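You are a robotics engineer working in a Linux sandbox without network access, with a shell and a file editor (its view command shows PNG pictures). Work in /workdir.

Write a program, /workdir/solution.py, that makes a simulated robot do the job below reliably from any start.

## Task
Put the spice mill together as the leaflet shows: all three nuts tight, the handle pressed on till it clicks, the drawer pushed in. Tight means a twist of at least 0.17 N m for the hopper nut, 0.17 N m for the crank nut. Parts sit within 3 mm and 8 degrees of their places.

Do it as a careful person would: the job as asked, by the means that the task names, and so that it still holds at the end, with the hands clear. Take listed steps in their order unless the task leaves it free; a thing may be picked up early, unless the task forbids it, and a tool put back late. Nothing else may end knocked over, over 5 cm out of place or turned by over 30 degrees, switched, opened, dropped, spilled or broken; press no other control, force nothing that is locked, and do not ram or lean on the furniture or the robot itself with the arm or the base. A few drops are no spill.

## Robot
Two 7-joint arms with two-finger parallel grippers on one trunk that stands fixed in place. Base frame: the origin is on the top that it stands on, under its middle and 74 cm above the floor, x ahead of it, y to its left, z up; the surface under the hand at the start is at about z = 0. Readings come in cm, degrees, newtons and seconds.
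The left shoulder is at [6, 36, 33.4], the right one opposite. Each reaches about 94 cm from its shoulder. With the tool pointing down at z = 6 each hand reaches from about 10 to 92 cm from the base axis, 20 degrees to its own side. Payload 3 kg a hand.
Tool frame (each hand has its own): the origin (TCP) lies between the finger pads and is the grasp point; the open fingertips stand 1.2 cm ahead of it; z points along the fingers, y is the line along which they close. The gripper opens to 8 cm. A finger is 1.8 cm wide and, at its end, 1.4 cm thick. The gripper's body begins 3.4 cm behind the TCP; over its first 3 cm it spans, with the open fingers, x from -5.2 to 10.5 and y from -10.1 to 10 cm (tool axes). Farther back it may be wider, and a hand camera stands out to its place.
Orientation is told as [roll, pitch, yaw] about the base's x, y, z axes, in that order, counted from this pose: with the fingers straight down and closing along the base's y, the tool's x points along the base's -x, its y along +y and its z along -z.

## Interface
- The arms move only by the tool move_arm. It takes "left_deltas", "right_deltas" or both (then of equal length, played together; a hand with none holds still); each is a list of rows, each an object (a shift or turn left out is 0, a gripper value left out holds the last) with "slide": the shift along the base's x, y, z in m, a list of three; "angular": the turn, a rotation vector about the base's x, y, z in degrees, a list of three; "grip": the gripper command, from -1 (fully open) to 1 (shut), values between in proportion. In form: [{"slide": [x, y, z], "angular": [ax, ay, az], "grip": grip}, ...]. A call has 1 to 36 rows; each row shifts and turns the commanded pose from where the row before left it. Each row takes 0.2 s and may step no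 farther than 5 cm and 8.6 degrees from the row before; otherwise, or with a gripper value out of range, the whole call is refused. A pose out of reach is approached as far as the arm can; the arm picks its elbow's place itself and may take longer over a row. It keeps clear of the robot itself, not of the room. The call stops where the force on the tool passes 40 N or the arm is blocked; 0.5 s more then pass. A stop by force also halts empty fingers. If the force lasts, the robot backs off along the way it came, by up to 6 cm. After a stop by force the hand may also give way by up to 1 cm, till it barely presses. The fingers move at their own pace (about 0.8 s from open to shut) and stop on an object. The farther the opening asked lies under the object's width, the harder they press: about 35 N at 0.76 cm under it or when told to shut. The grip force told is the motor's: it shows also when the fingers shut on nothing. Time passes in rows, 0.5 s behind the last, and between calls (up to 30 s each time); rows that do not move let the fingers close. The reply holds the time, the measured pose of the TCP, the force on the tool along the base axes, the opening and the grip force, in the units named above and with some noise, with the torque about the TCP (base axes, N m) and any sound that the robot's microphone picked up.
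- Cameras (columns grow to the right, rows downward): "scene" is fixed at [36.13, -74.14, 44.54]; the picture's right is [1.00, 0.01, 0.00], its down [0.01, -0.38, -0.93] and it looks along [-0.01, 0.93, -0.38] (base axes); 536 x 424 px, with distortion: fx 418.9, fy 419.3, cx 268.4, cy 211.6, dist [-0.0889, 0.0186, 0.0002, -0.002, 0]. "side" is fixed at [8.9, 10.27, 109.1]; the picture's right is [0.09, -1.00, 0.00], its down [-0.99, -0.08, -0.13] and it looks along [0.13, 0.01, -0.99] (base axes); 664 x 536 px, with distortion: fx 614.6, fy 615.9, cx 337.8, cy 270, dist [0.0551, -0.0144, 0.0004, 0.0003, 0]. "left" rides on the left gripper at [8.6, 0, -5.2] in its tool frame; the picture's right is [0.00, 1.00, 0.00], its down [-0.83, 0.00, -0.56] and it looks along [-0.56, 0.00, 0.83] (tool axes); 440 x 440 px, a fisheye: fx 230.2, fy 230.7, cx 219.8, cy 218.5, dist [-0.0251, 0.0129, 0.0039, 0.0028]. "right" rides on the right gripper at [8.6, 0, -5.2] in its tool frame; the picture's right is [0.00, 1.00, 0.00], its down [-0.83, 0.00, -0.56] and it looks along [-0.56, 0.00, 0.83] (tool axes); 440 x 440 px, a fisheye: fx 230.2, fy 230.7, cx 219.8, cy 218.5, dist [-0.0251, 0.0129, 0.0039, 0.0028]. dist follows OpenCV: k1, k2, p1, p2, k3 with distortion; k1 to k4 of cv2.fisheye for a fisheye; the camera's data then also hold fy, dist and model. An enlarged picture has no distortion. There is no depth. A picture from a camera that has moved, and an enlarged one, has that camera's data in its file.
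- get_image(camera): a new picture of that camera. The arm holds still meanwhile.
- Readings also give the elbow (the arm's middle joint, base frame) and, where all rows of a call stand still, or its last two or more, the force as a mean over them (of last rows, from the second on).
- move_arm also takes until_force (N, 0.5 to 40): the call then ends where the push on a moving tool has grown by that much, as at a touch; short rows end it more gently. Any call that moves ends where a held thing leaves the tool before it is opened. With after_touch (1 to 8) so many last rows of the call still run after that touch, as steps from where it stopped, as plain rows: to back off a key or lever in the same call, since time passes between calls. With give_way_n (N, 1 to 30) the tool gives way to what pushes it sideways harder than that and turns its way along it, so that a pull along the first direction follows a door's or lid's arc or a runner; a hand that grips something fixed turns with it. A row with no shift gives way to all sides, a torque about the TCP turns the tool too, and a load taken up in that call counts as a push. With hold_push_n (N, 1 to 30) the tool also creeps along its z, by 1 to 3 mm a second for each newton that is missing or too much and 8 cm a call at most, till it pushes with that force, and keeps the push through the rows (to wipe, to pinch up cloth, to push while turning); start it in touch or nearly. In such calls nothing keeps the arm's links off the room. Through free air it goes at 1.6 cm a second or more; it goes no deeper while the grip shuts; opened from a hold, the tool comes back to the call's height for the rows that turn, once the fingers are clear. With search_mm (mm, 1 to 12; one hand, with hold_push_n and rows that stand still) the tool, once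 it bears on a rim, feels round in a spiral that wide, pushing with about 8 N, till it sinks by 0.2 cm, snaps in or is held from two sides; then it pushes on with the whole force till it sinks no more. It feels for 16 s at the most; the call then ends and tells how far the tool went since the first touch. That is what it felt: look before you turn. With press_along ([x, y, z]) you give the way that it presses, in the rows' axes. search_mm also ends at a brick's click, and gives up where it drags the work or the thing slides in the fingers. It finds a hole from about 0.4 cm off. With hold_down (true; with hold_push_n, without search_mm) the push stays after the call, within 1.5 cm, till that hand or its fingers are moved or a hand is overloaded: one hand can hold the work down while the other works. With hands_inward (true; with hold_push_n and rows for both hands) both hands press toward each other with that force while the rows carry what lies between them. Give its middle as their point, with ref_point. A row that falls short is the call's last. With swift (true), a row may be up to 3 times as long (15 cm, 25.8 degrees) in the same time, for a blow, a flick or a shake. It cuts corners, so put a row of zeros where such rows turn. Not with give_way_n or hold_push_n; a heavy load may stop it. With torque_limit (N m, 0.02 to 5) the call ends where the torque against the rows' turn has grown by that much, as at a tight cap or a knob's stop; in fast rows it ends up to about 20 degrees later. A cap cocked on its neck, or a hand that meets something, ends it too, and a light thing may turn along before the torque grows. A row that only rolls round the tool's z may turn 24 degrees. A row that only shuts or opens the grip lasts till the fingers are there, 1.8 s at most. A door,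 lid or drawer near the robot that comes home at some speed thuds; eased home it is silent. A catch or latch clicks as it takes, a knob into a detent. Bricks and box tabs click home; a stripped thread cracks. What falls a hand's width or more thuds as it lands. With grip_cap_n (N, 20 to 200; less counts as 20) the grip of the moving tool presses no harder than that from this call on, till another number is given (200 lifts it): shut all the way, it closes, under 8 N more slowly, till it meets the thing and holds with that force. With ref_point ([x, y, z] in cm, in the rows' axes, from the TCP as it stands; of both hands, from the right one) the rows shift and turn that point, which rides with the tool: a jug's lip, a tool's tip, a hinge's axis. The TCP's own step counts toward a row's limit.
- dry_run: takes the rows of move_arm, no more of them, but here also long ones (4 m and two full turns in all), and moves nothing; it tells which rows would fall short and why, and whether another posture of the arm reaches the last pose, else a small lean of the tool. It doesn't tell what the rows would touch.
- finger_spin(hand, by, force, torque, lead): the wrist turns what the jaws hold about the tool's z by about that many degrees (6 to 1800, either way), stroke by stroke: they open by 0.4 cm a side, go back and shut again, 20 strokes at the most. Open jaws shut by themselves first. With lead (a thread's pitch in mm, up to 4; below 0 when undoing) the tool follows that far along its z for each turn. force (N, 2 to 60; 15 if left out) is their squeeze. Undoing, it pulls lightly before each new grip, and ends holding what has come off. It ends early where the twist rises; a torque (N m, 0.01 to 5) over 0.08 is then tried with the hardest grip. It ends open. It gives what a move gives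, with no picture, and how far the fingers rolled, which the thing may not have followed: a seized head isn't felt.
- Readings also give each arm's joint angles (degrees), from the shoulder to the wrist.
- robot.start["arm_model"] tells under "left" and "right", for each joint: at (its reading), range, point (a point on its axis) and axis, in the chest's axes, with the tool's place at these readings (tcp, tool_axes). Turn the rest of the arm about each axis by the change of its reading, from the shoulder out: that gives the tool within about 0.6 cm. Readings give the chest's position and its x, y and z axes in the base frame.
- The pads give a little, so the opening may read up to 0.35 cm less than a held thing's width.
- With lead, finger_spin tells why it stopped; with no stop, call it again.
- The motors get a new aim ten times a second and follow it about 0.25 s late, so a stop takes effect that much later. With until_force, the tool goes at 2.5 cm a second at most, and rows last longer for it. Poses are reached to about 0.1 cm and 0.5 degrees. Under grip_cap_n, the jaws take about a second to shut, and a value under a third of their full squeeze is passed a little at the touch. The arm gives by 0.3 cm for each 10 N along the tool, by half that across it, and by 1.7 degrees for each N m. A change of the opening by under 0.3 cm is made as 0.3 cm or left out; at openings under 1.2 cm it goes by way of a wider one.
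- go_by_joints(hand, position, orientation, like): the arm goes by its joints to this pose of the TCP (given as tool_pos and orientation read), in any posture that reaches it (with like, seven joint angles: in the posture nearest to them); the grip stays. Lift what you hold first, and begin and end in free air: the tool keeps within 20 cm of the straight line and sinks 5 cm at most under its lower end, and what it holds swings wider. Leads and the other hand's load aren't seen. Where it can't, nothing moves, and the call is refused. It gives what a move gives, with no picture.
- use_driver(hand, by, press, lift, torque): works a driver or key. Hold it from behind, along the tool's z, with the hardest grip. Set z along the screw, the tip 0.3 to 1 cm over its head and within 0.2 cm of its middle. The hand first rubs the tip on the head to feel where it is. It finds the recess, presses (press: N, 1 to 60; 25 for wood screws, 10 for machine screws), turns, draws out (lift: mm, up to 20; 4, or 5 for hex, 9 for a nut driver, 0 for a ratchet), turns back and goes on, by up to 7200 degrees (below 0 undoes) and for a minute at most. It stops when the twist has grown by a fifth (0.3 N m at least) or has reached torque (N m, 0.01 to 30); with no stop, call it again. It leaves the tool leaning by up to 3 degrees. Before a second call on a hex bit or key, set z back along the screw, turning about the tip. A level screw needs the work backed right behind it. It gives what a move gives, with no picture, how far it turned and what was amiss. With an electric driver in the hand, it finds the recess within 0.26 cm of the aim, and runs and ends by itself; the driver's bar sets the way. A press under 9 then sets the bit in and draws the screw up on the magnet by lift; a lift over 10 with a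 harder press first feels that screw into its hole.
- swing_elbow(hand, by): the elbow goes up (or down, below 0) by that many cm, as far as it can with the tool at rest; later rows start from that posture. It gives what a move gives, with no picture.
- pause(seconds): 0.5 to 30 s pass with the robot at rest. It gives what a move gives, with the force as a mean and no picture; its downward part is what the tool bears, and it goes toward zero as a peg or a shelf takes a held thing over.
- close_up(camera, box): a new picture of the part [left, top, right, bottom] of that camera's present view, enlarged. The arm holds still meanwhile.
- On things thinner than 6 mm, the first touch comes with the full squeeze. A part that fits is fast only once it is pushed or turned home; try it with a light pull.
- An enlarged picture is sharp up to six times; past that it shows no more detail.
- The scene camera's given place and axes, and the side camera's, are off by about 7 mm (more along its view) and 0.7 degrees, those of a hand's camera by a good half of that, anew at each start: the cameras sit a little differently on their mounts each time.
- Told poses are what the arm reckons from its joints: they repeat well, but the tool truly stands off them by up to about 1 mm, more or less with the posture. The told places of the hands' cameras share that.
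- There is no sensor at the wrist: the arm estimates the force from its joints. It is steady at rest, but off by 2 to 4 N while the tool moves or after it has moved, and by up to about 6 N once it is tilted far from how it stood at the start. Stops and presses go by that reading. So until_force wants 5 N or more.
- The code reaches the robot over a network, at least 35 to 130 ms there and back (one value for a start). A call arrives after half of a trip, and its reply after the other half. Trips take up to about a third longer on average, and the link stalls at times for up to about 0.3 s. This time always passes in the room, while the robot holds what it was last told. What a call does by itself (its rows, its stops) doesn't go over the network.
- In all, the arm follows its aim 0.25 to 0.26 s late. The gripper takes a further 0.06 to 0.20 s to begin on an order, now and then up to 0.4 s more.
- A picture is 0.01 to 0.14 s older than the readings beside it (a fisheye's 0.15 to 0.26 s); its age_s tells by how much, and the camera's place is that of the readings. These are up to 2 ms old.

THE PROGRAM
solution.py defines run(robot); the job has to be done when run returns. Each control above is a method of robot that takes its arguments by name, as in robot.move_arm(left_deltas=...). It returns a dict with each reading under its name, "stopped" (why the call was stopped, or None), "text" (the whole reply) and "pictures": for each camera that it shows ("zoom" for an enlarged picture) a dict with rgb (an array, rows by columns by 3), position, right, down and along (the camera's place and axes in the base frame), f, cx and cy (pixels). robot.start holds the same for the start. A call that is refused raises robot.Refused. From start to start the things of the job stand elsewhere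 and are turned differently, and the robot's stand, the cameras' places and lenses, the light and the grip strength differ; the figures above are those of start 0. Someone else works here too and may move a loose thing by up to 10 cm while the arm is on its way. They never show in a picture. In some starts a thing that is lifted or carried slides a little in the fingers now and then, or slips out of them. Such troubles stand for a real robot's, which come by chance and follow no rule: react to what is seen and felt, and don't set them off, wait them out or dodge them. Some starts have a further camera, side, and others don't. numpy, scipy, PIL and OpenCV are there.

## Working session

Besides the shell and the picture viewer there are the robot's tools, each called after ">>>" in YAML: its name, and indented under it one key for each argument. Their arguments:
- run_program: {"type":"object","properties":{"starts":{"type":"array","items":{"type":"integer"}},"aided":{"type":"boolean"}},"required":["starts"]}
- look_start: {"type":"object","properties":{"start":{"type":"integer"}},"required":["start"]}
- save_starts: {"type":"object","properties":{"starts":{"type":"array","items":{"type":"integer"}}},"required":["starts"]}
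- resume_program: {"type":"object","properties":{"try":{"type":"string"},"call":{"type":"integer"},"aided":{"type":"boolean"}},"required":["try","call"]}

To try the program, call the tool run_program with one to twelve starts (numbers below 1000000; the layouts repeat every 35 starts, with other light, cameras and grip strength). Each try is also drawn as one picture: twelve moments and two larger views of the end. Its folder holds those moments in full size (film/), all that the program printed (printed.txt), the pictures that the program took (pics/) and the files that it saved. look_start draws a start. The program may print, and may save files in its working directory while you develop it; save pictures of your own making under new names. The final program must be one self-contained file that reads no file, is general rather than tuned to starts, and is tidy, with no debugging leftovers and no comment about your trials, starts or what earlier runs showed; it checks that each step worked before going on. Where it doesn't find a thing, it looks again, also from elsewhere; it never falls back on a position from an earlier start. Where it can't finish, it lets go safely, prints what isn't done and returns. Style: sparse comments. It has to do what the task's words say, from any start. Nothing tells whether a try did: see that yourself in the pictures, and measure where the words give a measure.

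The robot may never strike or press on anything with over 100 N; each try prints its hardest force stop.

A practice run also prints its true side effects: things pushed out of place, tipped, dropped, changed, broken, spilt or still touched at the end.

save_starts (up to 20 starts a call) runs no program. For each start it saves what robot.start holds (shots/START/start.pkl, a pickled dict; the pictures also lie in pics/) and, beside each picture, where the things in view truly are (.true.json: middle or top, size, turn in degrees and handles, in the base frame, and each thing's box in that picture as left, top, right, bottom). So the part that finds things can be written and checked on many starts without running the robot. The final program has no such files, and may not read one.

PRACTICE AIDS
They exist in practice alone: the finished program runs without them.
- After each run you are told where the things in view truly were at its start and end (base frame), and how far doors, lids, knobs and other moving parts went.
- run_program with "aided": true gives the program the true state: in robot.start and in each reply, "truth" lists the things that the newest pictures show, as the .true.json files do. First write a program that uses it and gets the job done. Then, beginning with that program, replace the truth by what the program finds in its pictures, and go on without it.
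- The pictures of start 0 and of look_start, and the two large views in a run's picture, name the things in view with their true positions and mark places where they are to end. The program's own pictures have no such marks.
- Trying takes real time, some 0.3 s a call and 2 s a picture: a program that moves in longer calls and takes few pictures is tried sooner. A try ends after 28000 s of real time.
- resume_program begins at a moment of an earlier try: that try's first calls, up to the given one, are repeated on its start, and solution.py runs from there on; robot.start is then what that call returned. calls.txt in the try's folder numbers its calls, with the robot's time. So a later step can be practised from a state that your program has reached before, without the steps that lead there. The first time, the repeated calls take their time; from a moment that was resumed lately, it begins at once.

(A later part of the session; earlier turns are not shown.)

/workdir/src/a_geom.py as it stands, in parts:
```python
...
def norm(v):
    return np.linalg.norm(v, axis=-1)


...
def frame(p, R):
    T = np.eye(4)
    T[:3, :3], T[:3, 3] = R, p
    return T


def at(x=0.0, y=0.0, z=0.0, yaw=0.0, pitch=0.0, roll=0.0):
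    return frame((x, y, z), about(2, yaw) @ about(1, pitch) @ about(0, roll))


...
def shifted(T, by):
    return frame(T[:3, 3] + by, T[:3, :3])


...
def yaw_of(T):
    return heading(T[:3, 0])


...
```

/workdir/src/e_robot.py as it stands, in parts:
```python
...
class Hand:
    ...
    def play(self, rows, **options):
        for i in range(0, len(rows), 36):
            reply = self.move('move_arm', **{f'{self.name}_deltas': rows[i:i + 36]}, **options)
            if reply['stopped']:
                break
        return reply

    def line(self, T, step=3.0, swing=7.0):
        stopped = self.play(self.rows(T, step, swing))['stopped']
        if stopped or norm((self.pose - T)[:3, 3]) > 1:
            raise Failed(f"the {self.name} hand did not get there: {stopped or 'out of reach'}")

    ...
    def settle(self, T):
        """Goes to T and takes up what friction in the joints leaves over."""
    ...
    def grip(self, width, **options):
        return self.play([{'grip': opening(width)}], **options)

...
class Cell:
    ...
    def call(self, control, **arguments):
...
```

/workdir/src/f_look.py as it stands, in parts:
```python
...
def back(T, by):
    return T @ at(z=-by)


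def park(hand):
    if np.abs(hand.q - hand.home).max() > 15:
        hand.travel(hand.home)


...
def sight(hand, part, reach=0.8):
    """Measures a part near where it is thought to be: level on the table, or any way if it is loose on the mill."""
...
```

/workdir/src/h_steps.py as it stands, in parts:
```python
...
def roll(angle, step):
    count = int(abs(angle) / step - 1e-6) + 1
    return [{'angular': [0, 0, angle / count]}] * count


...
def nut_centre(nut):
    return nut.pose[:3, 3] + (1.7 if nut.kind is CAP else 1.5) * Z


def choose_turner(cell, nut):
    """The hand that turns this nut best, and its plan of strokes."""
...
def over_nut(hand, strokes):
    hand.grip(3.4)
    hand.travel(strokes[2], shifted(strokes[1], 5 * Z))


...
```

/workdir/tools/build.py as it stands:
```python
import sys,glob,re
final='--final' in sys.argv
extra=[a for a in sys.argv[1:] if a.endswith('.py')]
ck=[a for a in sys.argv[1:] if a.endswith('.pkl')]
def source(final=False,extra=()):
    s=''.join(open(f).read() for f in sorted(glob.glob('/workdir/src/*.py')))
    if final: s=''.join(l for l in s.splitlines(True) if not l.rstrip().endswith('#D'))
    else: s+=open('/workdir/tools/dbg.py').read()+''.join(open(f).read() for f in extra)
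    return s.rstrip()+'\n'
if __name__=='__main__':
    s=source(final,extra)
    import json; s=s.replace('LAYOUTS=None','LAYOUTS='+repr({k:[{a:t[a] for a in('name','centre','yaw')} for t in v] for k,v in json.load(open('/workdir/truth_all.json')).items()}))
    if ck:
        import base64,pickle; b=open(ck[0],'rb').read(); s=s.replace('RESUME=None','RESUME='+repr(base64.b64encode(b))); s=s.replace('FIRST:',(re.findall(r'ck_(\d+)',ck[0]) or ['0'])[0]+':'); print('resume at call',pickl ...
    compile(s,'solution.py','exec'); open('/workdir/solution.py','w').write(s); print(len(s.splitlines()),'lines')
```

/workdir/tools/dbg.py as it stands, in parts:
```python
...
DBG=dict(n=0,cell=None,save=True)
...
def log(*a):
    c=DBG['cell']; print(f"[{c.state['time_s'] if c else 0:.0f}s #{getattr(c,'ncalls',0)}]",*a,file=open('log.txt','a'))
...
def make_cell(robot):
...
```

```bash
cd /workdir; cp -r src bak/src_051; for s in runs/051_start*; do echo "== $s"; sed -n '/STEP drawer/,$p' $s/log.txt | grep -E "pecked|closed|offset|TRUE mill dr|FAILED|\] crank" | cut -c1-110; done; for s in runs/051_start*; do cat $s/printed.txt | tail -5; done | sort | uniq -c
```

```text
== runs/051_start1
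[1301s #1020] pecked [0. 0. 0.] -0.21 pos[18.63, -10.99, 2.61] o[0.1, 14.8, -140.1] F[-1.0, -0.2, 0.6] M[0.01,
[1306s #1025]   TRUE mill drawer rel [ 0.05 -7.87  2.9 ] yaw 0 tilt 2 [0.7, 5.1]
[1319s #1031] closed -0.049102908868678755 pos[23.12, -7.13, 3.56] o[0.1, 42.6, -139.7] F[-3.1, -1.0, -3.0] M[
[1327s #1039] offset drawer 0.66 [0.09 0.14 0.01] ypr[-0.3  0.  -1.9]
[1327s #1040]   TRUE mill drawer rel [ 0.12 -2.19  2.9 ] yaw 0 tilt 0 [1.0, 4.9]
[1336s #1048] crank 0.74 [-0.02  0.13  0.13] ypr[-1.   0.2 -1.8]
== runs/051_start12
[1380s #1004] pecked [0. 0. 0.] -0.18 pos[46.57, -6.52, 2.73] o[1.0, 22.3, -22.3] F[0.6, 0.8, 0.6] M[-0.09, 0.
[1386s #1009]   TRUE mill drawer rel [-0.08 -7.8   2.9 ] yaw -1 tilt 2 [0.7, 5.1]
[1399s #1015] closed 0.01952658253001398 pos[41.18, -4.16, 3.49] o[-0.1, 44.7, -23.5] F[1.8, 1.0, 2.2] M[-0.49
[1411s #1025] offset drawer 0.64 [-0.02  0.13 -0.  ] ypr[-0.4 -0.1 -1.5]
[1411s #1026]   TRUE mill drawer rel [-0.12 -2.1   2.9 ] yaw 0 tilt 0 [1.0, 4.9]
[1415s #1031] crank 0.78 [ 0.06 -0.13  0.01] ypr[-0.2  0.  -0.4]
== runs/051_start15
[1207s #929] pecked [0. 0. 0.] 1.26 pos[43.64, 1.15, 3.56] o[-0.1, 30.1, 3.8] F[-1.9, -1.6, 0.6] M[0.08, -0.07
[1215s #936] pecked [-0.   0.  -0.1] 1.29 pos[43.67, 1.16, 3.48] o[0.0, 29.6, 3.9] F[-1.0, -1.6, 5.0] M[0.15, 
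[1222s #940] pecked [-0.01  0.11 -0.1 ] -0.13 pos[42.25, 1.13, 3.43] o[-0.1, 30.2, 4.1] F[2.6, -1.5, 3.2] M[0.
[1228s #945]   TRUE mill drawer rel [ 0.06 -7.72  2.9 ] yaw 0 tilt 2 [0.7, 5.1]
[1248s #955] closed -0.08727178264212271 pos[40.38, 5.15, 3.58] o[-0.2, 42.8, 3.9] F[-0.2, 1.2, 1.0] M[0.06, 0
[1256s #962] offset drawer 0.64 [ 0.    0.09 -0.01] ypr[ 0.2  0.3 -0.7]
[1256s #963]   TRUE mill drawer rel [ 0.05 -2.11  2.9 ] yaw 0 tilt 0 [1.0, 4.9]
[1261s #968] crank 0.76 [ 0.09 -0.01  0.08] ypr[ 0.4 -0.4 -1. ]
== runs/051_start25
[1302s #1008] pecked [0. 0. 0.] 1.13 pos[44.15, 14.6, 2.71] o[0.4, 14.9, 13.6] F[0.2, -0.7, 0.9] M[0.53, -0.18
[1310s #1016] pecked [-0.   0.  -0.1] 1.15 pos[44.16, 14.65, 2.67] o[0.2, 14.6, 13.8] F[-0.3, -1.5, 0.1] M[0.5
[1316s #1020] pecked [-0.02  0.11 -0.1 ] 1.11 pos[44.11, 14.7, 2.66] o[0.2, 14.8, 13.4] F[1.3, -2.5, 0.9] M[0.
[1323s #1024] pecked [ 0.02 -0.11 -0.1 ] -0.09 pos[42.98, 14.26, 2.58] o[0.2, 15.3, 13.4] F[1.2, -1.7, -0.6] M
[1329s #1029]   TRUE mill drawer rel [ 0.1  -8.03  2.9 ] yaw 0 tilt 2 [0.7, 5.1]
[1348s #1037] closed 0.17747087211403617 pos[36.85, 12.9, 3.53] o[0.2, -22.6, -151.8] F[2.8, 0.4, 1.6] M[0.74,
[1354s #1044] offset drawer 0.61 [-0.08  0.19  0.01] ypr[-0.1 -0.2  1.2]
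[1354s #1045]   TRUE mill drawer rel [-0.08 -2.14  2.9 ] yaw 0 tilt 0 [1.0, 4.9]
[1360s #1050] crank 0.79 [ 0.03 -0.05  0.14] ypr[-1.7  0.6 -0.1]
== runs/051_start27
[1275s #991] pecked [0. 0. 0.] -0.26 pos[18.95, -4.29, 2.65] o[-1.6, 21.6, -176.7] F[-1.5, -0.3, -0.8] M[0.07,
[1281s #996]   TRUE mill drawer rel [ 0.06 -7.72  2.9 ] yaw 0 tilt 2 [0.7, 5.1]
[1295s #1002] closed 0.07297068930696528 pos[24.71, -4.25, 3.55] o[0.1, 42.9, -160.5] F[-1.6, 0.3, 1.5] M[-0.0
[1302s #1010] offset drawer 0.65 [-0.02  0.15 -0.01] ypr[ 0.  -0.2 -0.2]
[1302s #1011]   TRUE mill drawer rel [-0.05 -2.2   2.9 ] yaw 0 tilt 0 [1.0, 4.9]
[1307s #1016] crank 0.75 [-0.01  0.13 -0.01] ypr[0.7 0.1 0.2]
== runs/051_start33
[1177s #889] pecked [0. 0. 0.] -0.14 pos[26.95, -7.76, 3.6] o[-0.2, 30.0, -175.2] F[-1.2, -1.0, -0.4] M[0.07, 
[1183s #894]   TRUE mill drawer rel [ 0.01 -7.93  2.9 ] yaw 0 tilt 2 [0.7, 5.1]
[1197s #900] closed 0.10963289942696029 pos[28.31, -4.03, 3.45] o[-0.1, 44.9, -160.1] F[-0.7, -3.2, -2.1] M[0.
[1208s #910] offset drawer 0.66 [-0.1   0.14  0.03] ypr[ 0.2 -0.3 -1.8]
[1208s #911]   TRUE mill drawer rel [-0.08 -2.1   2.9 ] yaw 0 tilt 0 [1.0, 4.9]
[1218s #919] crank 0.77 [ 0.21 -0.05 -0.  ] ypr[ 0.   0.5 -0.1]
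== runs/051_start5
[1190s #930] pecked [0. 0. 0.] 1.33 pos[28.97, -7.33, 2.7] o[0.2, 0.2, 48.1] F[-1.3, -1.9, 0.1] M[-0.08, 0.12,
[1194s #934] pecked [ 0.  -0.  -0.1] 1.37 pos[28.97, -7.39, 2.62] o[0.2, 0.1, 47.7] F[-3.4, -2.0, -0.2] M[0.02
[1203s #939] pecked [ 0.08 -0.07 -0.1 ] -0.26 pos[30.1, -6.21, 2.63] o[0.2, 0.3, 47.9] F[-1.8, -1.3, 0.0] M[0.
[1208s #944]   TRUE mill drawer rel [ 0.02 -7.79  2.9 ] yaw 0 tilt 2 [0.7, 5.1]
[1225s #951] closed -0.2665683672404405 pos[33.82, -2.09, 3.44] o[0.2, 44.7, -131.7] F[-2.2, -2.0, 0.4] M[0.21
[1232s #959] offset drawer 0.65 [0.01 0.16 0.  ] ypr[-0.2  0.  -1.7]
[1232s #960]   TRUE mill drawer rel [ 0.03 -2.13  2.9 ] yaw 0 tilt 0 [1.0, 4.9]
[1241s #967] crank 0.74 [0.17 0.04 0.13] ypr[-0.3  0.   0.6]
== runs/051_start7
[1244s #936] pecked [0. 0. 0.] 1.1 pos[18.01, -13.34, 2.7] o[-0.1, 14.8, 179.8] F[-2.5, -0.5, -1.3] M[-0.24, -
[1250s #941] pecked [-0.  -0.  -0.1] 1.12 pos[17.99, -13.33, 2.58] o[-0.1, 15.0, 179.9] F[-2.7, 0.7, -0.7] M[-
[1256s #945] pecked [-0.   -0.11 -0.1 ] 1.11 pos[18.0, -13.43, 2.56] o[-0.1, 15.0, 179.9] F[-2.9, 1.1, -1.5] M
[1263s #951] pecked [ 0.    0.11 -0.1 ] 1.13 pos[17.98, -13.24, 2.64] o[-0.2, 15.0, 179.5] F[-2.1, 0.2, -1.1] 
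[1272s #957] pecked [-0.   -0.22 -0.1 ] -0.15 pos[19.26, -13.51, 2.55] o[-0.2, 15.0, 179.8] F[-0.8, -1.2, -0.8
[1278s #962]   TRUE mill drawer rel [ 0.  -7.9  2.9] yaw 1 tilt 2 [0.7, 5.1]
[1293s #969] closed 0.0017775095718347812 pos[25.11, -13.42, 3.35] o[0.2, 44.7, -165.4] F[-3.0, 0.4, -1.8] M[-
[1301s #977] offset drawer 0.66 [-0.06  0.17 -0.03] ypr[-0.3 -0.4 -0.1]
[1301s #978]   TRUE mill drawer rel [-0.1 -2.1  2.9] yaw 0 tilt 0 [1.0, 4.9]
[1306s #983] crank 0.75 [0.08 0.04 0.04] ypr[ 0.1  1.1 -0.1]
      8 the spice mill is together
      1 trying again: the burr ring slipped out of the fingers
      1 trying again: the fingers missed the crank nut
      1 trying again: the hopper nut is not where it was
      3 trying again: the hopper nut slipped out of the fingers
```

```bash
cd /workdir; for s in runs/051_start*; do echo "== $s"; grep -E "STEP .*tight|twists" $s/log.txt | sed -E 's/.*twists \[[^]]*\] ([-0-9.]+).*/\1/; s/.*STEP (.*)/| \1:/' | tr '\n' ' '; echo; done; ls runs/051_start5; cat runs/051_start5/calls.txt | tail -3
```

```text
== runs/051_start1
| first hopper nut tight: 0.03 0.23 -0.0 0.22 | second hopper nut tight: 0.0 0.14 0.0 0.17 | crank nut tight: -0.03 0.26 -0.03 0.25 -0.01 0.26 
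== runs/051_start12
| first hopper nut tight: -0.03 0.14 0.01 0.2 | second hopper nut tight: -0.04 0.17 -0.04 0.13 | crank nut tight: 0.17 0.4 0.12 0.43 0.12 0.45 
== runs/051_start15
| first hopper nut tight: -0.01 0.14 0.03 0.2 | second hopper nut tight: 0.04 0.16 -0.04 0.19 | crank nut tight: -0.03 0.26 -0.08 0.26 -0.08 0.27 
== runs/051_start25
| first hopper nut tight: 0.05 0.26 0.03 0.28 | second hopper nut tight: -0.05 0.12 -0.14 0.13 | crank nut tight: 0.04 0.42 0.05 0.35 -0.01 0.39 
== runs/051_start27
| first hopper nut tight: -0.06 0.03 -0.08 0.04 | second hopper nut tight: -0.05 0.07 -0.07 0.1 | crank nut tight: -0.02 0.14 -0.07 0.16 -0.07 0.13 
== runs/051_start33
| first hopper nut tight: -0.09 0.03 -0.06 0.05 | second hopper nut tight: 0.04 0.17 -0.03 0.12 | crank nut tight: -0.05 0.14 -0.05 0.1 -0.07 0.13 
== runs/051_start5
| first hopper nut tight: -0.08 0.21 -0.03 0.14 | second hopper nut tight: -0.13 0.28 -0.2 0.15 | crank nut tight: 0.04 0.33 -0.05 0.46 0.0 0.4 
== runs/051_start7
| first hopper nut tight: 0.0 0.21 0.02 0.3 | second hopper nut tight: 0.09 0.35 0.12 0.28 | crank nut tight: 0.07 0.36 0.1 0.34 0.08 0.36 
calls.txt
ck_1.pkl
ck_10.pkl
ck_11.pkl
ck_12.pkl
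ck_13.pkl
ck_14.pkl
ck_2.pkl
ck_3.pkl
ck_4.pkl
ck_5.pkl
ck_6.pkl
ck_7.pkl
ck_8.pkl
ck_9.pkl
ck_cal.pkl
d001_wide.pkl
d001_wide.png
d002_far_leaflet.pkl
d002_far_leaflet.png
d003_wide.pkl
d003_wide.png
d004_far_case.pkl
d004_far_case.png
d005_sight_case.pkl
d005_sight_case.png
d006_front.pkl
d006_front.png
d007_wide.pkl
d007_wide.png
d008_far_drawer.pkl
d008_far_drawer.png
d009_far_holder.pkl
d009_far_holder.png
d010_far_hopper_nut.pkl
d010_far_hopper_nut.png
d011_far_hopper_nut.pkl
d011_far_hopper_nut.png
d012_far_collar.pkl
d012_far_collar.png
d013_far_crank_nut.pkl
d013_far_crank_nut.png
d014_far_burr_ring.pkl
d014_far_burr_ring.png
d015_far_handle.pkl
d015_far_handle.png
d016_far_crank.pkl
d016_far_crank.png
d017_wide.pkl
d017_wide.png
d018_wide.pkl
d018_wide.png
d019_wide.pkl
d019_wide.png
d020_wide.pkl
d020_wide.png
d021_wide.pkl
d021_wide.png
d022_far_hopper.pkl
d022_far_hopper.png
d023_far_spindle.pkl
d023_far_spindle.png
d024_sight_spindle.pkl
d024_sight_spindle.png
d025_held_spindle.pkl
d025_held_spindle.png
d026_sight_case.pkl
d026_sight_case.png
d027_held_spindle.pkl
d027_held_spindle.png
d028_sight_case.pkl
d028_sight_case.png
d029_held_spindle.pkl
d029_held_spindle.png
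d030_seat_spindle.pkl
d030_seat_spindle.png
d031_sight_burr_ring.pkl
d031_sight_burr_ring.png
d032_wide.pkl
d032_wide.png
d033_far_case.pkl
d033_far_case.png
d034_wide.pkl
d034_wide.png
d035_far_burr_ring.pkl
d035_far_burr_ring.png
d036_sight_burr_ring.pkl
d036_sight_burr_ring.png
d037_held_burr_ring.pkl
d037_held_burr_ring.png
d038_sight_case.pkl
d038_sight_case.png
d039_held_burr_ring.pkl
d039_held_burr_ring.png
d040_sight_case.pkl
d040_sight_case.png
d041_held_burr_ring.pkl
d041_held_burr_ring.png
d042_seat_burr_ring.pkl
d042_seat_burr_ring.png
d043_sight_hopper.pkl
d043_sight_hopper.png
d044_held_hopper.pkl
d044_held_hopper.png
d045_held_hopper.pkl
d045_held_hopper.png
d046_held_hopper.pkl
d046_held_hopper.png
d047_seat_hopper.pkl
d047_seat_hopper.png
d048_sight_hopper_nut.pkl
d048_sight_hopper_nut.png
d049_held_hopper_nut.pkl
d049_held_hopper_nut.png
d050_sight_case.pkl
d050_sight_case.png
d051_held_hopper_nut.pkl
d051_held_hopper_nut.png
d052_sight_case.pkl
d052_sight_case.png
d053_held_hopper_nut.pkl
d053_held_hopper_nut.png
d054_seat_hopper_nut.pkl
d054_seat_hopper_nut.png
d055_sight_case.pkl
d055_sight_case.png
d056_sight_case.pkl
d056_sight_case.png
d057_seat_hopper_nut.pkl
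d057_seat_hopper_nut.png
d058_sight_hopper_nut.pkl
d058_sight_hopper_nut.png
d059_held_hopper_nut.pkl
d059_held_hopper_nut.png
d060_sight_case.pkl
d060_sight_case.png
d061_held_hopper_nut.pkl
d061_held_hopper_nut.png
d062_sight_case.pkl
d062_sight_case.png
d063_held_hopper_nut.pkl
d063_held_hopper_nut.png
d064_seat_hopper_nut.pkl
d064_seat_hopper_nut.png
d065_sight_case.pkl
d065_sight_case.png
d066_sight_case.pkl
d066_sight_case.png
d067_seat_hopper_nut.pkl
d067_seat_hopper_nut.png
d068_sight_collar.pkl
d068_sight_collar.png
d069_held_collar.pkl
d069_held_collar.png
d070_sight_case.pkl
d070_sight_case.png
d071_held_collar.pkl
d071_held_collar.png
d072_sight_case.pkl
d072_sight_case.png
d073_held_collar.pkl
d073_held_collar.png
d074_seat_collar.pkl
d074_seat_collar.png
d075_square.pkl
d075_square.png
d076_sight_crank.pkl
d076_sight_crank.png
d077_held_crank.pkl
d077_held_crank.png
d078_sight_case.pkl
d078_sight_case.png
d079_held_crank.pkl
d079_held_crank.png
d080_sight_case.pkl
d080_sight_case.png
d081_held_crank.pkl
d081_held_crank.png
d082_crank.pkl
d082_crank.png
d083_sight_crank_nut.pkl
d083_sight_crank_nut.png
d084_held_crank_nut.pkl
d084_held_crank_nut.png
d085_sight_case.pkl
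d085_sight_case.png
d086_held_crank_nut.pkl
d086_held_crank_nut.png
d087_sight_case.pkl
d087_sight_case.png
d088_held_crank_nut.pkl
d088_held_crank_nut.png
d089_seat_crank_nut.pkl
d089_seat_crank_nut.png
d090_crank.pkl
d090_crank.png
d091_sight_case.pkl
d091_sight_case.png
d092_sight_case.pkl
d092_sight_case.png
d093_seat_crank_nut.pkl
d093_seat_crank_nut.png
d094_crank.pkl
d094_crank.png
d095_crank.pkl
d095_crank.png
d096_sight_handle.pkl
d096_sight_handle.png
d097_held_handle.pkl
d097_held_handle.png
d098_held_handle.pkl
d098_held_handle.png
d099_sight_handle.pkl
d099_sight_handle.png
d100_held_handle.pkl
d100_held_handle.png
d101_sight_crank.pkl
d101_sight_crank.png
d102_held_handle.pkl
d102_held_handle.png
d103_sight_crank.pkl
d103_sight_crank.png
d104_held_handle.pkl
d104_held_handle.png
d105_seat_handle.pkl
d105_seat_handle.png
d106_crank.pkl
d106_crank.png
d107_sight_drawer.pkl
d107_sight_drawer.png
d108_held_drawer.pkl
d108_held_drawer.png
d109_sight_case.pkl
d109_sight_case.png
d110_held_drawer.pkl
d110_held_drawer.png
d111_held_drawer.pkl
d111_held_drawer.png
d112_sight_case.pkl
d112_sight_case.png
d113_seat_drawer.pkl
d113_seat_drawer.png
d114_crank.pkl
d114_crank.png
film
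film.png
log.txt
pics
printed.txt
solution.py
973 1247.5 s move_arm
974 1250.7 s go_by_joints
975 1250.8 s get_image
```

```bash
cd /workdir; for s in 27 33 7; do echo == $s; grep -E "STEP .*tight|twists|gripped" runs/051_start$s/log.txt | sed -n '4,30p' | cut -c1-260; done
```

```text
== 27
[209s #187] gripped pos[19.86, 15.63, 4.61] o[-0.1, 20.4, -13.8] F[-0.3, -0.5, -1.2] M[-0.04, -0.11, -0.07] w1.78 g24.0
[246s #221] STEP first hopper nut tight
[258s #228] gripped pos[39.4, -24.53, 1.39] o[0.0, -0.1, 97.0] F[0.0, 0.1, 0.7] M[-0.05, -0.11, 0.03] w2.38 g24.0
[415s #322] twists [-0.12 -0.18 -0.03 -0.02 -0.16 -0.07 -0.1  -0.02  0.09  0.04 -0.03 -0.11] -0.06 [3.43, 3.43, 3.43, 3.43, 3.43, 3.43, 3.43, 3.43, 3.43, 3.43, 3.43, 3.43]
[426s #335] twists [ 0.01 -0.07  0.11  0.14 -0.05 -0.04  0.03 -0.02 -0.02  0.15  0.12  0.04] 0.03 [2.44, 2.41, 2.38, 2.41, 2.44, 2.44, 2.44, 2.41, 2.38, 2.41, 2.44, 2.44]
[443s #350] twists [-0.1  -0.11 -0.14 -0.06 -0.15 -0.12 -0.03 -0.07 -0.03 -0.04 -0.06 -0.08] -0.08 [3.4, 3.4, 3.4, 3.4, 3.4, 3.4, 3.4, 3.4, 3.4, 3.4, 3.4, 3.4]
[454s #363] twists [-0.02 -0.1  -0.01  0.14  0.12  0.04  0.04 -0.08  0.01  0.19  0.09  0.11] 0.04 [2.44, 2.41, 2.38, 2.38, 2.41, 2.44, 2.44, 2.41, 2.38, 2.38, 2.41, 2.44]
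[459s #370] STEP second hopper nut tight
[475s #383] gripped pos[19.41, 6.39, 1.39] o[0.4, 0.0, -1.0] F[0.8, 0.1, 0.6] M[0.0, -0.13, -0.04] w2.41 g24.0
[500s #405] gripped pos[18.57, 3.77, 1.37] o[0.1, -0.1, 41.7] F[-0.2, -0.3, 0.3] M[0.01, -0.06, -0.04] w2.44 g23.6
[657s #501] twists [-0.01 -0.03 -0.05 -0.16 -0.05 -0.01  0.   -0.06 -0.07 -0.03 -0.05 -0.1 ] -0.05 [3.4, 3.4, 3.4, 3.4, 3.4, 3.4, 3.4, 3.4, 3.4, 3.4, 3.4, 3.4]
[668s #514] twists [ 0.11  0.25  0.17  0.02 -0.05  0.04  0.02  0.26  0.04  0.08  0.04 -0.13] 0.07 [2.38, 2.41, 2.41, 2.44, 2.44, 2.41, 2.38, 2.38, 2.41, 2.44, 2.44, 2.41]
[684s #529] twists [-0.06 -0.04  0.   -0.07 -0.19 -0.12 -0.11 -0.02 -0.07 -0.04 -0.08 -0.06] -0.07 [3.43, 3.43, 3.43, 3.43, 3.43, 3.43, 3.43, 3.43, 3.43, 3.43, 3.43, 3.43]
[696s #542] twists [ 0.02  0.1   0.26 -0.02  0.12  0.03  0.07  0.11  0.22  0.07  0.09  0.08] 0.1 [2.38, 2.38, 2.41, 2.44, 2.44, 2.41, 2.38, 2.38, 2.41, 2.44, 2.44, 2.41]
[717s #563] gripped pos[42.87, 42.78, 1.61] o[-0.2, 20.1, 17.0] F[-1.4, 0.2, -1.4] M[0.04, -0.22, 0.02] w2.31 g24.1
[768s #606] gripped pos[17.5, -23.25, 1.69] o[-0.4, -20.3, -172.1] F[0.9, 0.1, -0.3] M[-0.07, 0.08, 0.08] w1.78 g23.7
[799s #629] gripped pos[43.12, -40.43, 1.41] o[0.1, 0.1, 121.0] F[1.4, 0.1, -0.8] M[0.07, 0.08, 0.02] w1.75 g24.4
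[825s #658] STEP crank nut tight
[835s #666] gripped pos[51.17, -12.59, 1.37] o[0.0, -0.1, 21.4] F[-0.5, 0.9, 0.6] M[-0.06, -0.1, -0.05] w2.41 g23.9
[1030s #783] twists [-0.07 -0.06 -0.01  0.01 -0.01 -0.04  0.06 -0.11  0.04  0.   -0.04 -0.04] -0.02 [3.37, 3.37, 3.37, 3.37, 3.37, 3.37, 3.37, 3.37, 3.37, 3.37, 3.37, 3.37]
[1042s #796] twists [ 0.11  0.2   0.25  0.19  0.1   0.06 -0.06  0.17  0.3   0.21  0.13  0.06] 0.14 [2.38, 2.38, 2.41, 2.41, 2.41, 2.41, 2.38, 2.38, 2.38, 2.41, 2.41, 2.41]
[1058s #811] twists [-0.08  0.   -0.03 -0.16 -0.09 -0.07 -0.11 -0.04 -0.1  -0.01 -0.02 -0.11] -0.07 [3.4, 3.4, 3.4, 3.4, 3.4, 3.4, 3.4, 3.4, 3.4, 3.4, 3.4, 3.4]
[1069s #824] twists [ 0.07  0.1   0.3   0.18  0.12  0.15  0.13 -0.02  0.31  0.32  0.15  0.05] 0.16 [2.38, 2.38, 2.38, 2.41, 2.44, 2.41, 2.41, 2.38, 2.38, 2.41, 2.41, 2.41]
[1084s #839] twists [-0.04 -0.13 -0.1  -0.06 -0.05 -0.09  0.04 -0.09 -0.1   0.02 -0.12 -0.12] -0.07 [3.4, 3.4, 3.4, 3.4, 3.4, 3.4, 3.4, 3.4, 3.4, 3.4, 3.4, 3.4]
[1096s #852] twists [0.04 0.02 0.16 0.17 0.18 0.24 0.14 0.03 0.12 0.13 0.12 0.26] 0.13 [2.41, 2.38, 2.38, 2.38, 2.41, 2.44, 2.41, 2.38, 2.38, 2.38, 2.41, 2.41]
[1150s #887] gripped pos[31.77, -20.74, 1.81] o[-4.5, 20.0, -49.1] F[0.9, 0.2, 0.9] M[-0.01, -0.05, -0.03] w3.46 g24.4
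[1183s #912] gripped pos[42.5, -35.59, 1.65] o[0.0, -23.9, -120.0] F[-0.4, 0.9, 0.3] M[-0.03, 0.09, 0.13] w2.48 g24.5
== 33
[212s #191] STEP first hopper nut tight
[232s #205] gripped pos[23.58, -21.98, 1.34] o[0.0, -0.2, -1.5] F[0.0, 0.1, -0.4] M[-0.1, -0.14, -0.07] w2.38 g21.4
[396s #301] twists [-0.05 -0.08 -0.07 -0.14 -0.15 -0.13 -0.1  -0.14 -0.13  0.   -0.09 -0.05] -0.09 [3.42, 3.42, 3.42, 3.42, 3.42, 3.42, 3.42, 3.42, 3.42, 3.42, 3.42, 3.42]
[408s #314] twists [-0.26  0.07  0.09  0.13  0.07 -0.02 -0.11  0.22  0.08  0.09  0.05  0.  ] 0.03 [2.38, 2.38, 2.41, 2.44, 2.44, 2.41, 2.38, 2.38, 2.41, 2.44, 2.44, 2.44]
[424s #329] twists [-0.07 -0.13 -0.04 -0.03 -0.19 -0.04  0.05 -0.04 -0.21  0.05 -0.08 -0.02] -0.06 [3.42, 3.42, 3.42, 3.42, 3.42, 3.42, 3.42, 3.42, 3.42, 3.42, 3.42, 3.42]
[436s #342] twists [-0.12  0.08  0.22  0.01  0.14 -0.09 -0.04  0.06  0.11  0.08  0.05  0.08] 0.05 [2.41, 2.38, 2.41, 2.44, 2.44, 2.44, 2.41, 2.38, 2.41, 2.44, 2.44, 2.44]
[441s #349] STEP second hopper nut tight
[453s #360] gripped pos[24.28, -34.97, 1.37] o[-0.3, -0.2, -146.6] F[-0.2, 0.6, 1.4] M[-0.07, -0.05, -0.05] w2.38 g20.7
[621s #453] twists [-0.07 -0.04  0.1   0.07  0.02  0.1   0.05  0.11  0.06  0.03  0.01  0.01] 0.04 [3.39, 3.39, 3.39, 3.39, 3.39, 3.39, 3.39, 3.39, 3.39, 3.39, 3.39, 3.39]
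[633s #466] twists [0.28 0.23 0.05 0.12 0.15 0.07 0.22 0.18 0.3  0.21 0.1  0.08] 0.17 [2.38, 2.41, 2.44, 2.44, 2.41, 2.38, 2.38, 2.41, 2.44, 2.44, 2.41, 2.38]
[650s #481] twists [-0.14 -0.12  0.01 -0.05 -0.03 -0.02  0.01 -0.01 -0.04  0.05  0.03 -0.01] -0.03 [3.45, 3.45, 3.45, 3.45, 3.45, 3.45, 3.45, 3.45, 3.45, 3.45, 3.45, 3.45]
[661s #494] twists [0.18 0.19 0.13 0.09 0.05 0.03 0.15 0.15 0.18 0.11 0.06 0.08] 0.12 [2.38, 2.41, 2.44, 2.44, 2.44, 2.41, 2.38, 2.41, 2.44, 2.44, 2.44, 2.41]
[679s #511] gripped pos[50.04, 20.5, 1.64] o[0.1, 19.9, 121.7] F[1.1, -1.1, 1.3] M[0.18, 0.22, 0.05] w2.32 g21.4
[721s #553] gripped pos[43.2, -42.28, 1.46] o[0.0, 0.1, -37.6] F[0.4, -0.3, 2.4] M[0.31, 0.13, -0.02] w1.74 g20.9
[744s #578] STEP crank nut tight
[754s #585] gripped pos[44.2, -23.52, 1.42] o[-0.2, 0.0, -18.6] F[-0.3, 0.8, 1.9] M[-0.08, 0.15, -0.03] w2.38 g21.2
[948s #692] twists [-0.04 -0.06 -0.03 -0.15  0.   -0.1  -0.01  0.02 -0.02 -0.11 -0.07 -0.04] -0.05 [3.42, 3.42, 3.42, 3.42, 3.42, 3.42, 3.42, 3.42, 3.42, 3.42, 3.42, 3.42]
[960s #705] twists [ 0.23  0.09  0.15 -0.03  0.05  0.21  0.23  0.05  0.15  0.07  0.17  0.26] 0.14 [2.41, 2.44, 2.41, 2.38, 2.38, 2.38, 2.41, 2.44, 2.44, 2.41, 2.38, 2.38]
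[975s #720] twists [-0.08 -0.04 -0.01 -0.12 -0.11 -0.1  -0.04 -0.09  0.03  0.   -0.07  0.  ] -0.05 [3.42, 3.42, 3.42, 3.42, 3.42, 3.42, 3.42, 3.42, 3.42, 3.42, 3.42, 3.42]
[989s #733] twists [ 0.27  0.14  0.14  0.06  0.06 -0.12  0.21  0.13  0.17  0.08  0.04 -0.02] 0.1 [2.38, 2.41, 2.44, 2.44, 2.41, 2.38, 2.38, 2.41, 2.41, 2.44, 2.41, 2.41]
[1004s #748] twists [-0.09 -0.09 -0.12 -0.06 -0.01 -0.09 -0.05 -0.13 -0.07 -0.05 -0.02 -0.05] -0.07 [3.42, 3.42, 3.42, 3.42, 3.42, 3.42, 3.42, 3.42, 3.42, 3.42, 3.42, 3.42]
[1016s #761] twists [0.1  0.17 0.19 0.08 0.18 0.12 0.07 0.21 0.19 0.17 0.09 0.04] 0.13 [2.38, 2.38, 2.41, 2.44, 2.44, 2.41, 2.38, 2.38, 2.41, 2.41, 2.44, 2.41]
[1061s #793] gripped pos[19.11, -16.12, 1.65] o[-0.1, 25.9, 72.2] F[0.2, 0.4, 1.3] M[0.15, 0.1, 0.01] w2.49 g21.1
[1086s #813] gripped pos[41.33, -44.12, 1.66] o[-0.1, -4.0, -0.5] F[-0.5, -0.9, 0.5] M[0.12, 0.07, 0.02] w2.46 g21.2
[1144s #862] gripped pos[28.61, -23.71, 2.6] o[0.0, 30.1, 86.0] F[0.0, 0.5, 0.7] M[-0.18, -0.14, -0.12] w0.38 g20.8
== 7
[205s #170] gripped pos[19.51, 10.65, 4.62] o[0.1, -0.2, 75.3] F[-0.4, -1.6, 1.2] M[0.0, -0.08, 0.28] w1.77 g36.1
[227s #191] STEP first hopper nut tight
[244s #204] gripped pos[15.84, -14.88, 1.42] o[0.4, 0.0, 141.4] F[-1.9, -0.3, 0.2] M[-0.14, -0.17, 0.07] w2.37 g36.1
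[407s #299] twists [ 0.2   0.13  0.11 -0.1  -0.09  0.01  0.04  0.07  0.06 -0.08 -0.24 -0.07] 0.0 [3.36, 3.36, 3.36, 3.36, 3.36, 3.36, 3.36, 3.36, 3.36, 3.36, 3.36, 3.36]
[419s #312] twists [0.39 0.25 0.19 0.08 0.02 0.24 0.28 0.27 0.31 0.13 0.09 0.29] 0.21 [2.37, 2.4, 2.43, 2.4, 2.37, 2.37, 2.37, 2.4, 2.43, 2.4, 2.37, 2.37]
[434s #327] twists [ 0.05  0.06 -0.04 -0.05 -0.02  0.14  0.21  0.03  0.04  0.02 -0.03 -0.12] 0.02 [3.39, 3.39, 3.39, 3.39, 3.39, 3.39, 3.39, 3.39, 3.39, 3.39, 3.39, 3.39]
[446s #340] twists [0.47 0.3  0.22 0.3  0.06 0.41 0.36 0.35 0.33 0.32 0.09 0.38] 0.3 [2.37, 2.4, 2.43, 2.4, 2.37, 2.37, 2.37, 2.4, 2.43, 2.4, 2.37, 2.37]
[451s #347] STEP second hopper nut tight
[465s #358] gripped pos[24.11, -6.97, 1.7] o[0.1, -0.5, -20.1] F[-5.6, 1.0, -0.5] M[-0.06, -0.5, 0.04] w2.37 g35.7
[629s #454] twists [ 0.04  0.16  0.01  0.17 -0.01  0.06  0.1   0.02  0.02  0.18  0.18  0.18] 0.09 [3.39, 3.39, 3.39, 3.39, 3.39, 3.39, 3.39, 3.39, 3.39, 3.39, 3.39, 3.39]
[640s #467] twists [0.42 0.49 0.5  0.3  0.27 0.15 0.35 0.66 0.44 0.34 0.15 0.1 ] 0.35 [2.37, 2.37, 2.4, 2.43, 2.4, 2.37, 2.37, 2.37, 2.4, 2.43, 2.4, 2.37]
[656s #482] twists [ 0.14  0.16  0.03 -0.03  0.12  0.15  0.31  0.12  0.06  0.09  0.13  0.17] 0.12 [3.42, 3.42, 3.42, 3.42, 3.42, 3.42, 3.42, 3.42, 3.42, 3.42, 3.42, 3.42]
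[667s #495] twists [0.23 0.47 0.21 0.2  0.25 0.13 0.26 0.38 0.52 0.28 0.25 0.23] 0.28 [2.37, 2.37, 2.4, 2.43, 2.4, 2.37, 2.37, 2.37, 2.4, 2.43, 2.4, 2.37]
[682s #509] gripped pos[40.31, 16.31, 1.64] o[0.0, 20.0, -18.6] F[-0.9, 0.3, -0.4] M[-0.24, -0.28, 0.11] w2.28 g36.0
[726s #551] gripped pos[48.95, -51.95, 1.45] o[0.0, 0.0, -8.7] F[-0.3, 0.7, -0.6] M[-0.08, -0.19, 0.08] w1.74 g35.8
[752s #578] STEP crank nut tight
[765s #588] gripped pos[28.62, -61.99, 1.41] o[0.1, 0.2, -0.3] F[1.0, 0.2, -1.6] M[-0.01, 0.02, 0.17] w2.4 g36.5
[968s #706] twists [ 0.16  0.09  0.08  0.15  0.14  0.05 -0.04 -0.04  0.05  0.08  0.1   0.07] 0.07 [3.36, 3.36, 3.36, 3.36, 3.36, 3.36, 3.36, 3.36, 3.36, 3.36, 3.36, 3.36]
[980s #719] twists [0.28 0.32 0.32 0.42 0.39 0.53 0.52 0.27 0.35 0.46 0.42 0.05] 0.36 [2.4, 2.4, 2.37, 2.37, 2.37, 2.37, 2.37, 2.37, 2.37, 2.37, 2.37, 2.37]
[995s #734] twists [-0.01  0.17  0.05  0.06  0.13  0.01  0.11  0.18  0.12  0.07  0.18  0.12] 0.1 [3.39, 3.39, 3.39, 3.39, 3.39, 3.39, 3.39, 3.39, 3.39, 3.39, 3.39, 3.39]
[1008s #747] twists [0.12 0.25 0.48 0.41 0.29 0.28 0.19 0.39 0.55 0.52 0.38 0.25] 0.34 [2.37, 2.37, 2.37, 2.4, 2.4, 2.4, 2.37, 2.37, 2.37, 2.4, 2.4, 2.4]
[1024s #762] twists [ 0.11  0.    0.2   0.12 -0.04  0.12  0.03 -0.01 -0.03  0.15  0.13  0.13] 0.08 [3.39, 3.39, 3.39, 3.39, 3.39, 3.39, 3.39, 3.39, 3.39, 3.39, 3.39, 3.39]
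[1037s #775] twists [0.24 0.38 0.5  0.47 0.35 0.37 0.26 0.26 0.48 0.28 0.37 0.32] 0.36 [2.37, 2.37, 2.37, 2.37, 2.4, 2.4, 2.37, 2.37, 2.37, 2.37, 2.4, 2.4]
[1082s #807] gripped pos[20.51, -51.28, 1.87] o[5.3, 39.9, -6.5] F[-1.0, -0.7, -0.4] M[0.15, -0.27, 0.06] w3.45 g35.8
[1111s #831] gripped pos[34.1, 13.39, 1.62] o[0.1, -4.0, 89.7] F[0.1, 0.8, -0.6] M[0.05, -0.16, 0.21] w2.46 g35.5
[1174s #883] gripped pos[39.98, -40.94, 1.72] o[-0.2, 20.0, -54.7] F[-0.6, 0.8, -1.3] M[-0.24, -0.33, 0.06] w1.65 g36.1
[1212s #912] gripped pos[46.78, 25.24, 1.68] o[-0.1, 14.9, -61.0] F[-0.2, -0.6, -1.2] M[0.04, -0.11, -0.05] w1.65 g36.2
```

```bash
cd /workdir; cat > tools/x_9.py <<'E'
def run(robot):
    cell=make_cell(robot); nut=cell.parts['hopper nut']
    hand,strokes=choose_turner(cell,nut); park(hand.other); over_nut(hand,strokes); sight(hand,cell.case)
    middle=frame(nut_centre(nut),strokes[1][:3,:3]); swing=strokes[3]
    def yaw():
        for cam in (hand.name,'scene'):
            cell.call('get_image',camera=cam)
            t=[t for t in DBG['truth'] if t['name']=='hopper nut' and norm(nut.middle-t['centre'])<2]
            if t: return t[0]['yaw']
    def start(dz=0,a=None):
        hand.grip(3.4); hand.settle(shifted(middle@at(yaw=-swing if a is None else a),dz*Z))
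    log('yaw0',yaw(),swing)
    hand.settle(shifted(middle,2.5*Z))
    for name,step,dz in (('slow',3,0),('15',15,0),('24',23.9,0),('low',15,-.15),('high',15,.6),('high',15,1.1)):
        for k in range(2):
            start(dz); r=hand.play([{'grip':1}]+roll(-2*swing,step)); hand.grip(3.4); log(name,dz,yaw(),r['stopped'])
    for k in range(2):
        start(0); r=hand.play([{'grip':1}]+[{}]+roll(-2*swing,25),swift=True); hand.grip(3.4); log('swift',yaw(),r['stopped'])
    for tq in (.3,.8):
        start(0,0); r=cell.call('finger_spin',hand=hand.name,by=120,force=60,torque=tq); log('spin',tq,yaw(),r['text'][-400:])
    start(0,10)
    def mean():
        return np.mean([cell.call('pause',seconds=1)[hand.name+'_moment'][2] for _ in range(3)]).round(3)
    hand.play(roll(4,2)); log('idle back',mean())
    hand.grip(0)
    for k in range(22):
        hand.play(roll(1.5,2)); log('undo',round(yaw_of(hand.pose),1),yaw(),mean(),hand.width)
    hand.play(roll(-4,2))
    for k in range(26):
        hand.play(roll(-1.5,2)); log('redo',round(yaw_of(hand.pose),1),yaw(),mean(),hand.width)
    hand.grip(3.4); hand.play(roll(-4,2)); log('idle fwd',mean())
    hand.line(back(hand.pose,5))
E
python3 tools/build.py tools/x_9.py runs/051_start33/ck_5.pkl
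```

```text
resume at call 349
2589 lines
```

>>> resume_program:
  try: "051_start33"
  call: 349
  aided: true

```text
start 33: the program ran to its end; ended at 912 s after 420 calls; force stops 1, the hardest at 40 N; side effects: none; picture: runs/052_start33/film.png
truly, at the start (base frame, cm): spice mill case middle [38.1, -2.7, 5.3], turned -85.0 degrees; burr spindle middle [39.2, 17.8, 6.2], turned -100.0 degrees; burr ring middle [38.2, 30.7, 1.2], turned -134.0 degrees; mill hopper middle [20.1, 15.9, 2.3], turned 105.0 degrees; spindle collar middle [50.2, 20.2, 0.6], turned 70.0 degrees; mill crank middle [41.6, -41.1, 1.2], turned 143.0 degrees; mill drawer middle [32.6, -25.2, 1.9], turned 176.0 degrees; hopper nut middle [23.6, -22.1, 0.7], turned 75.0 degrees; hopper nut middle [24.4, -34.9, 0.7], turned -38.0 degrees; crank nut middle [44.1, -23.5, 1.0], turned 55.0 degrees; crank handle middle [19.3, -15.9, 1.3], turned -107.0 degrees; mill leaflet middle [60.5, -4.3, 13.3], turned -92.0 degrees; spindle holder middle [39.2, 17.8, 0.9], turned -100.0 degrees
truly, at the end (base frame, cm): spice mill case middle [36.5, -0.4, 5.3], turned -71.0 degrees; burr spindle middle [36.6, -0.4, 10.8], turned -86.0 degrees; burr ring middle [36.5, -0.4, 8.2], turned -131.0 degrees; mill hopper middle [36.5, -0.4, 10.9], turned 109.0 degrees; spindle collar middle [50.2, 20.2, 0.6], turned 70.0 degrees; mill crank middle [41.6, -41.1, 1.2], turned 143.0 degrees; mill drawer middle [32.6, -25.2, 1.9], turned 176.0 degrees; hopper nut middle [38.9, -7.2, 9.7], turned 121.0 degrees; hopper nut middle [24.4, -34.9, 0.7], turned -38.0 degrees; crank nut middle [44.1, -23.5, 1.0], turned 55.0 degrees; crank handle middle [19.3, -15.9, 1.3], turned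 -107.0 degrees; mill leaflet middle [60.5, -4.3, 13.3], turned -92.0 degrees; spindle holder middle [39.1, 18.0, 0.9], turned -100.0 degrees
```

```bash
cd /workdir; cut -c1-420 runs/052_start33/log.txt
```

```text
[442s #350] layout 33 104.3
[444s #353] sight case 0.77 [38.18 -2.85  0.01] ypr[-85.3   0.    0. ] moved [ 0.01  0.04 -0.01] ypr[0. 0. 0.]
[444s #354] yaw0 110.0 45
[461s #366] slow 0 110.0 None
[476s #374] slow 0 109.0 None
[486s #383] 15 0 109.0 None
[494s #388] 15 0 109.0 None
[502s #394] 24 0 108.0 None
[509s #399] 24 0 108.0 None
[520s #408] low -0.15 107.0 None
[527s #413] low -0.15 106.0 None
[535s #419] high 0.6 106.0 None
[543s #424] high 0.6 106.0 None
[553s #432] high 1.1 106.0 None
[564s #441] high 1.1 106.0 None
[574s #450] swift 106.0 None
[582s #455] swift 106.0 None
[604s #458] finger_spin says ['fingers rolled: 47.0', 'strokes: 1', 'stopped: the grip shut on nothing']
[604s #459] spin 0.3 110.0 orce: [1.4, 0.0, 1.1]
right_mean force: [1.3, -0.01, 1.02]
right_moment: [0.11, 0.22, -0.04]
right_width: 7.92
right_grip_force: 0.1
right_joint angles: [-7.7, -38.2, -6.3, 123.2, -3.7, 94.9, -13.0]
right_elbow: [-7.1, -35.11, 63.31]
chest position: [-0.01, -0.02, 33.4]
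chest axes: [[1.0, 0.0, 0.0], [0.0, 1.0, 0.0], [0.0, 0.0, 1.0]]
fingers rolled: 47.0
strokes: 1
stopped: the grip shut on nothing
[608s #461] MOVED spice mill case 1.6 [39.1, -1.5, 5.3] -78.0 0 [[39.0, -11.0, 11.0], [38.0, -46.0, 54.0]]
[614s #466] finger_spin says ['fingers rolled: 0.0', 'strokes: 0', 'stopped: the jaws are shut, and hold nothing']
[614s #468] spin 0.8 None  -0.3, 1.0]
right_mean force: [1.13, -0.26, 0.95]
right_moment: [0.13, 0.2, -0.03]
right_width: 7.92
right_grip_force: 0.0
right_joint angles: [-7.7, -38.2, -6.3, 123.2, -3.7, 94.9, -13.0]
right_elbow: [-7.1, -35.11, 63.31]
chest position: [-0.01, -0.02, 33.4]
chest axes: [[1.0, 0.0, 0.0], [0.0, 1.0, 0.0], [0.0, 0.0, 1.0]]
fingers rolled: 0.0
strokes: 0
stopped: the jaws are shut, and hold nothing
[622s #474] idle back -0.413
[630s #481] undo 84.5 None -0.7 0.0
[635s #487] undo 85.6 None -0.99 0.0
[641s #493] undo 87.0 None -0.99 0.0
[647s #499] undo 88.2 None -1.23 0.0
[653s #505] undo 89.7 None -1.297 0.0
[659s #511] undo 91.1 None -1.22 0.0
[664s #517] undo 92.6 None -1.263 0.0
[670s #523] undo 93.8 None -1.143 0.0
[676s #529] undo 95.4 None -1.263 0.0
[682s #534] undo 97.1 111.0 -1.297 0.0
[688s #540] undo 98.6 None -1.34 0.0
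[694s #546] undo 99.9 None -1.35 0.0
[699s #552] undo 101.3 None -1.337 0.0
[705s #558] undo 103.0 None -1.293 0.0
[711s #564] undo 104.6 None -1.33 0.0
[717s #570] undo 106.4 None -1.193 0.0
[722s #576] undo 107.7 None -1.383 0.0
[724s #577] move_arm says ['stopped in row 1 (left hand): the force on the tool passed its limit at 40 N (the readings are from after the stop); the commanded pose is now the measured one']
[728s #582] undo 107.4 None -0.933 0.0
[734s #588] undo 109.0 None -0.97 0.0
[740s #594] undo 110.6 None -1.1 0.0
[746s #600] undo 112.1 None -0.963 0.0
[752s #606] undo 113.2 None -1.06 0.0
[759s #613] redo 108.2 None -0.843 0.0
[765s #619] redo 106.8 None -0.847 0.0
[770s #625] redo 105.2 None -0.857 0.0
[776s #631] redo 103.7 None -0.91 0.0
[782s #637] redo 102.2 None -0.857 0.0
[788s #643] redo 101.3 None -0.503 0.0
[794s #649] redo 100.3 None -0.36 0.0
[800s #655] redo 98.9 None -0.08 0.0
[806s #661] redo 97.5 None -0.13 0.0
[811s #667] redo 96.0 None -0.09 0.0
[817s #673] redo 94.5 None -0.017 0.0
[823s #679] redo 93.0 None -0.09 0.0
[829s #685] redo 91.5 None -0.087 0.0
[835s #691] redo 90.0 None -0.03 0.0
[840s #697] redo 88.5 None -0.107 0.0
[846s #703] redo 86.8 None -0.053 0.0
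[852s #709] redo 85.6 None -0.057 0.0
[858s #715] redo 83.7 None -0.1 0.0
[864s #721] redo 82.5 None -0.077 0.0
[870s #727] redo 81.1 None -0.1 0.0
[875s #733] redo 79.6 None -0.16 0.0
[881s #739] redo 77.7 None -0.083 0.0
[887s #745] redo 76.4 None -0.103 0.0
[893s #751] redo 74.9 None -0.063 0.0
[899s #757] redo 73.6 None 0.0 0.0
[904s #763] redo 72.1 None 0.003 0.03
[911s #768] idle fwd -0.067
```

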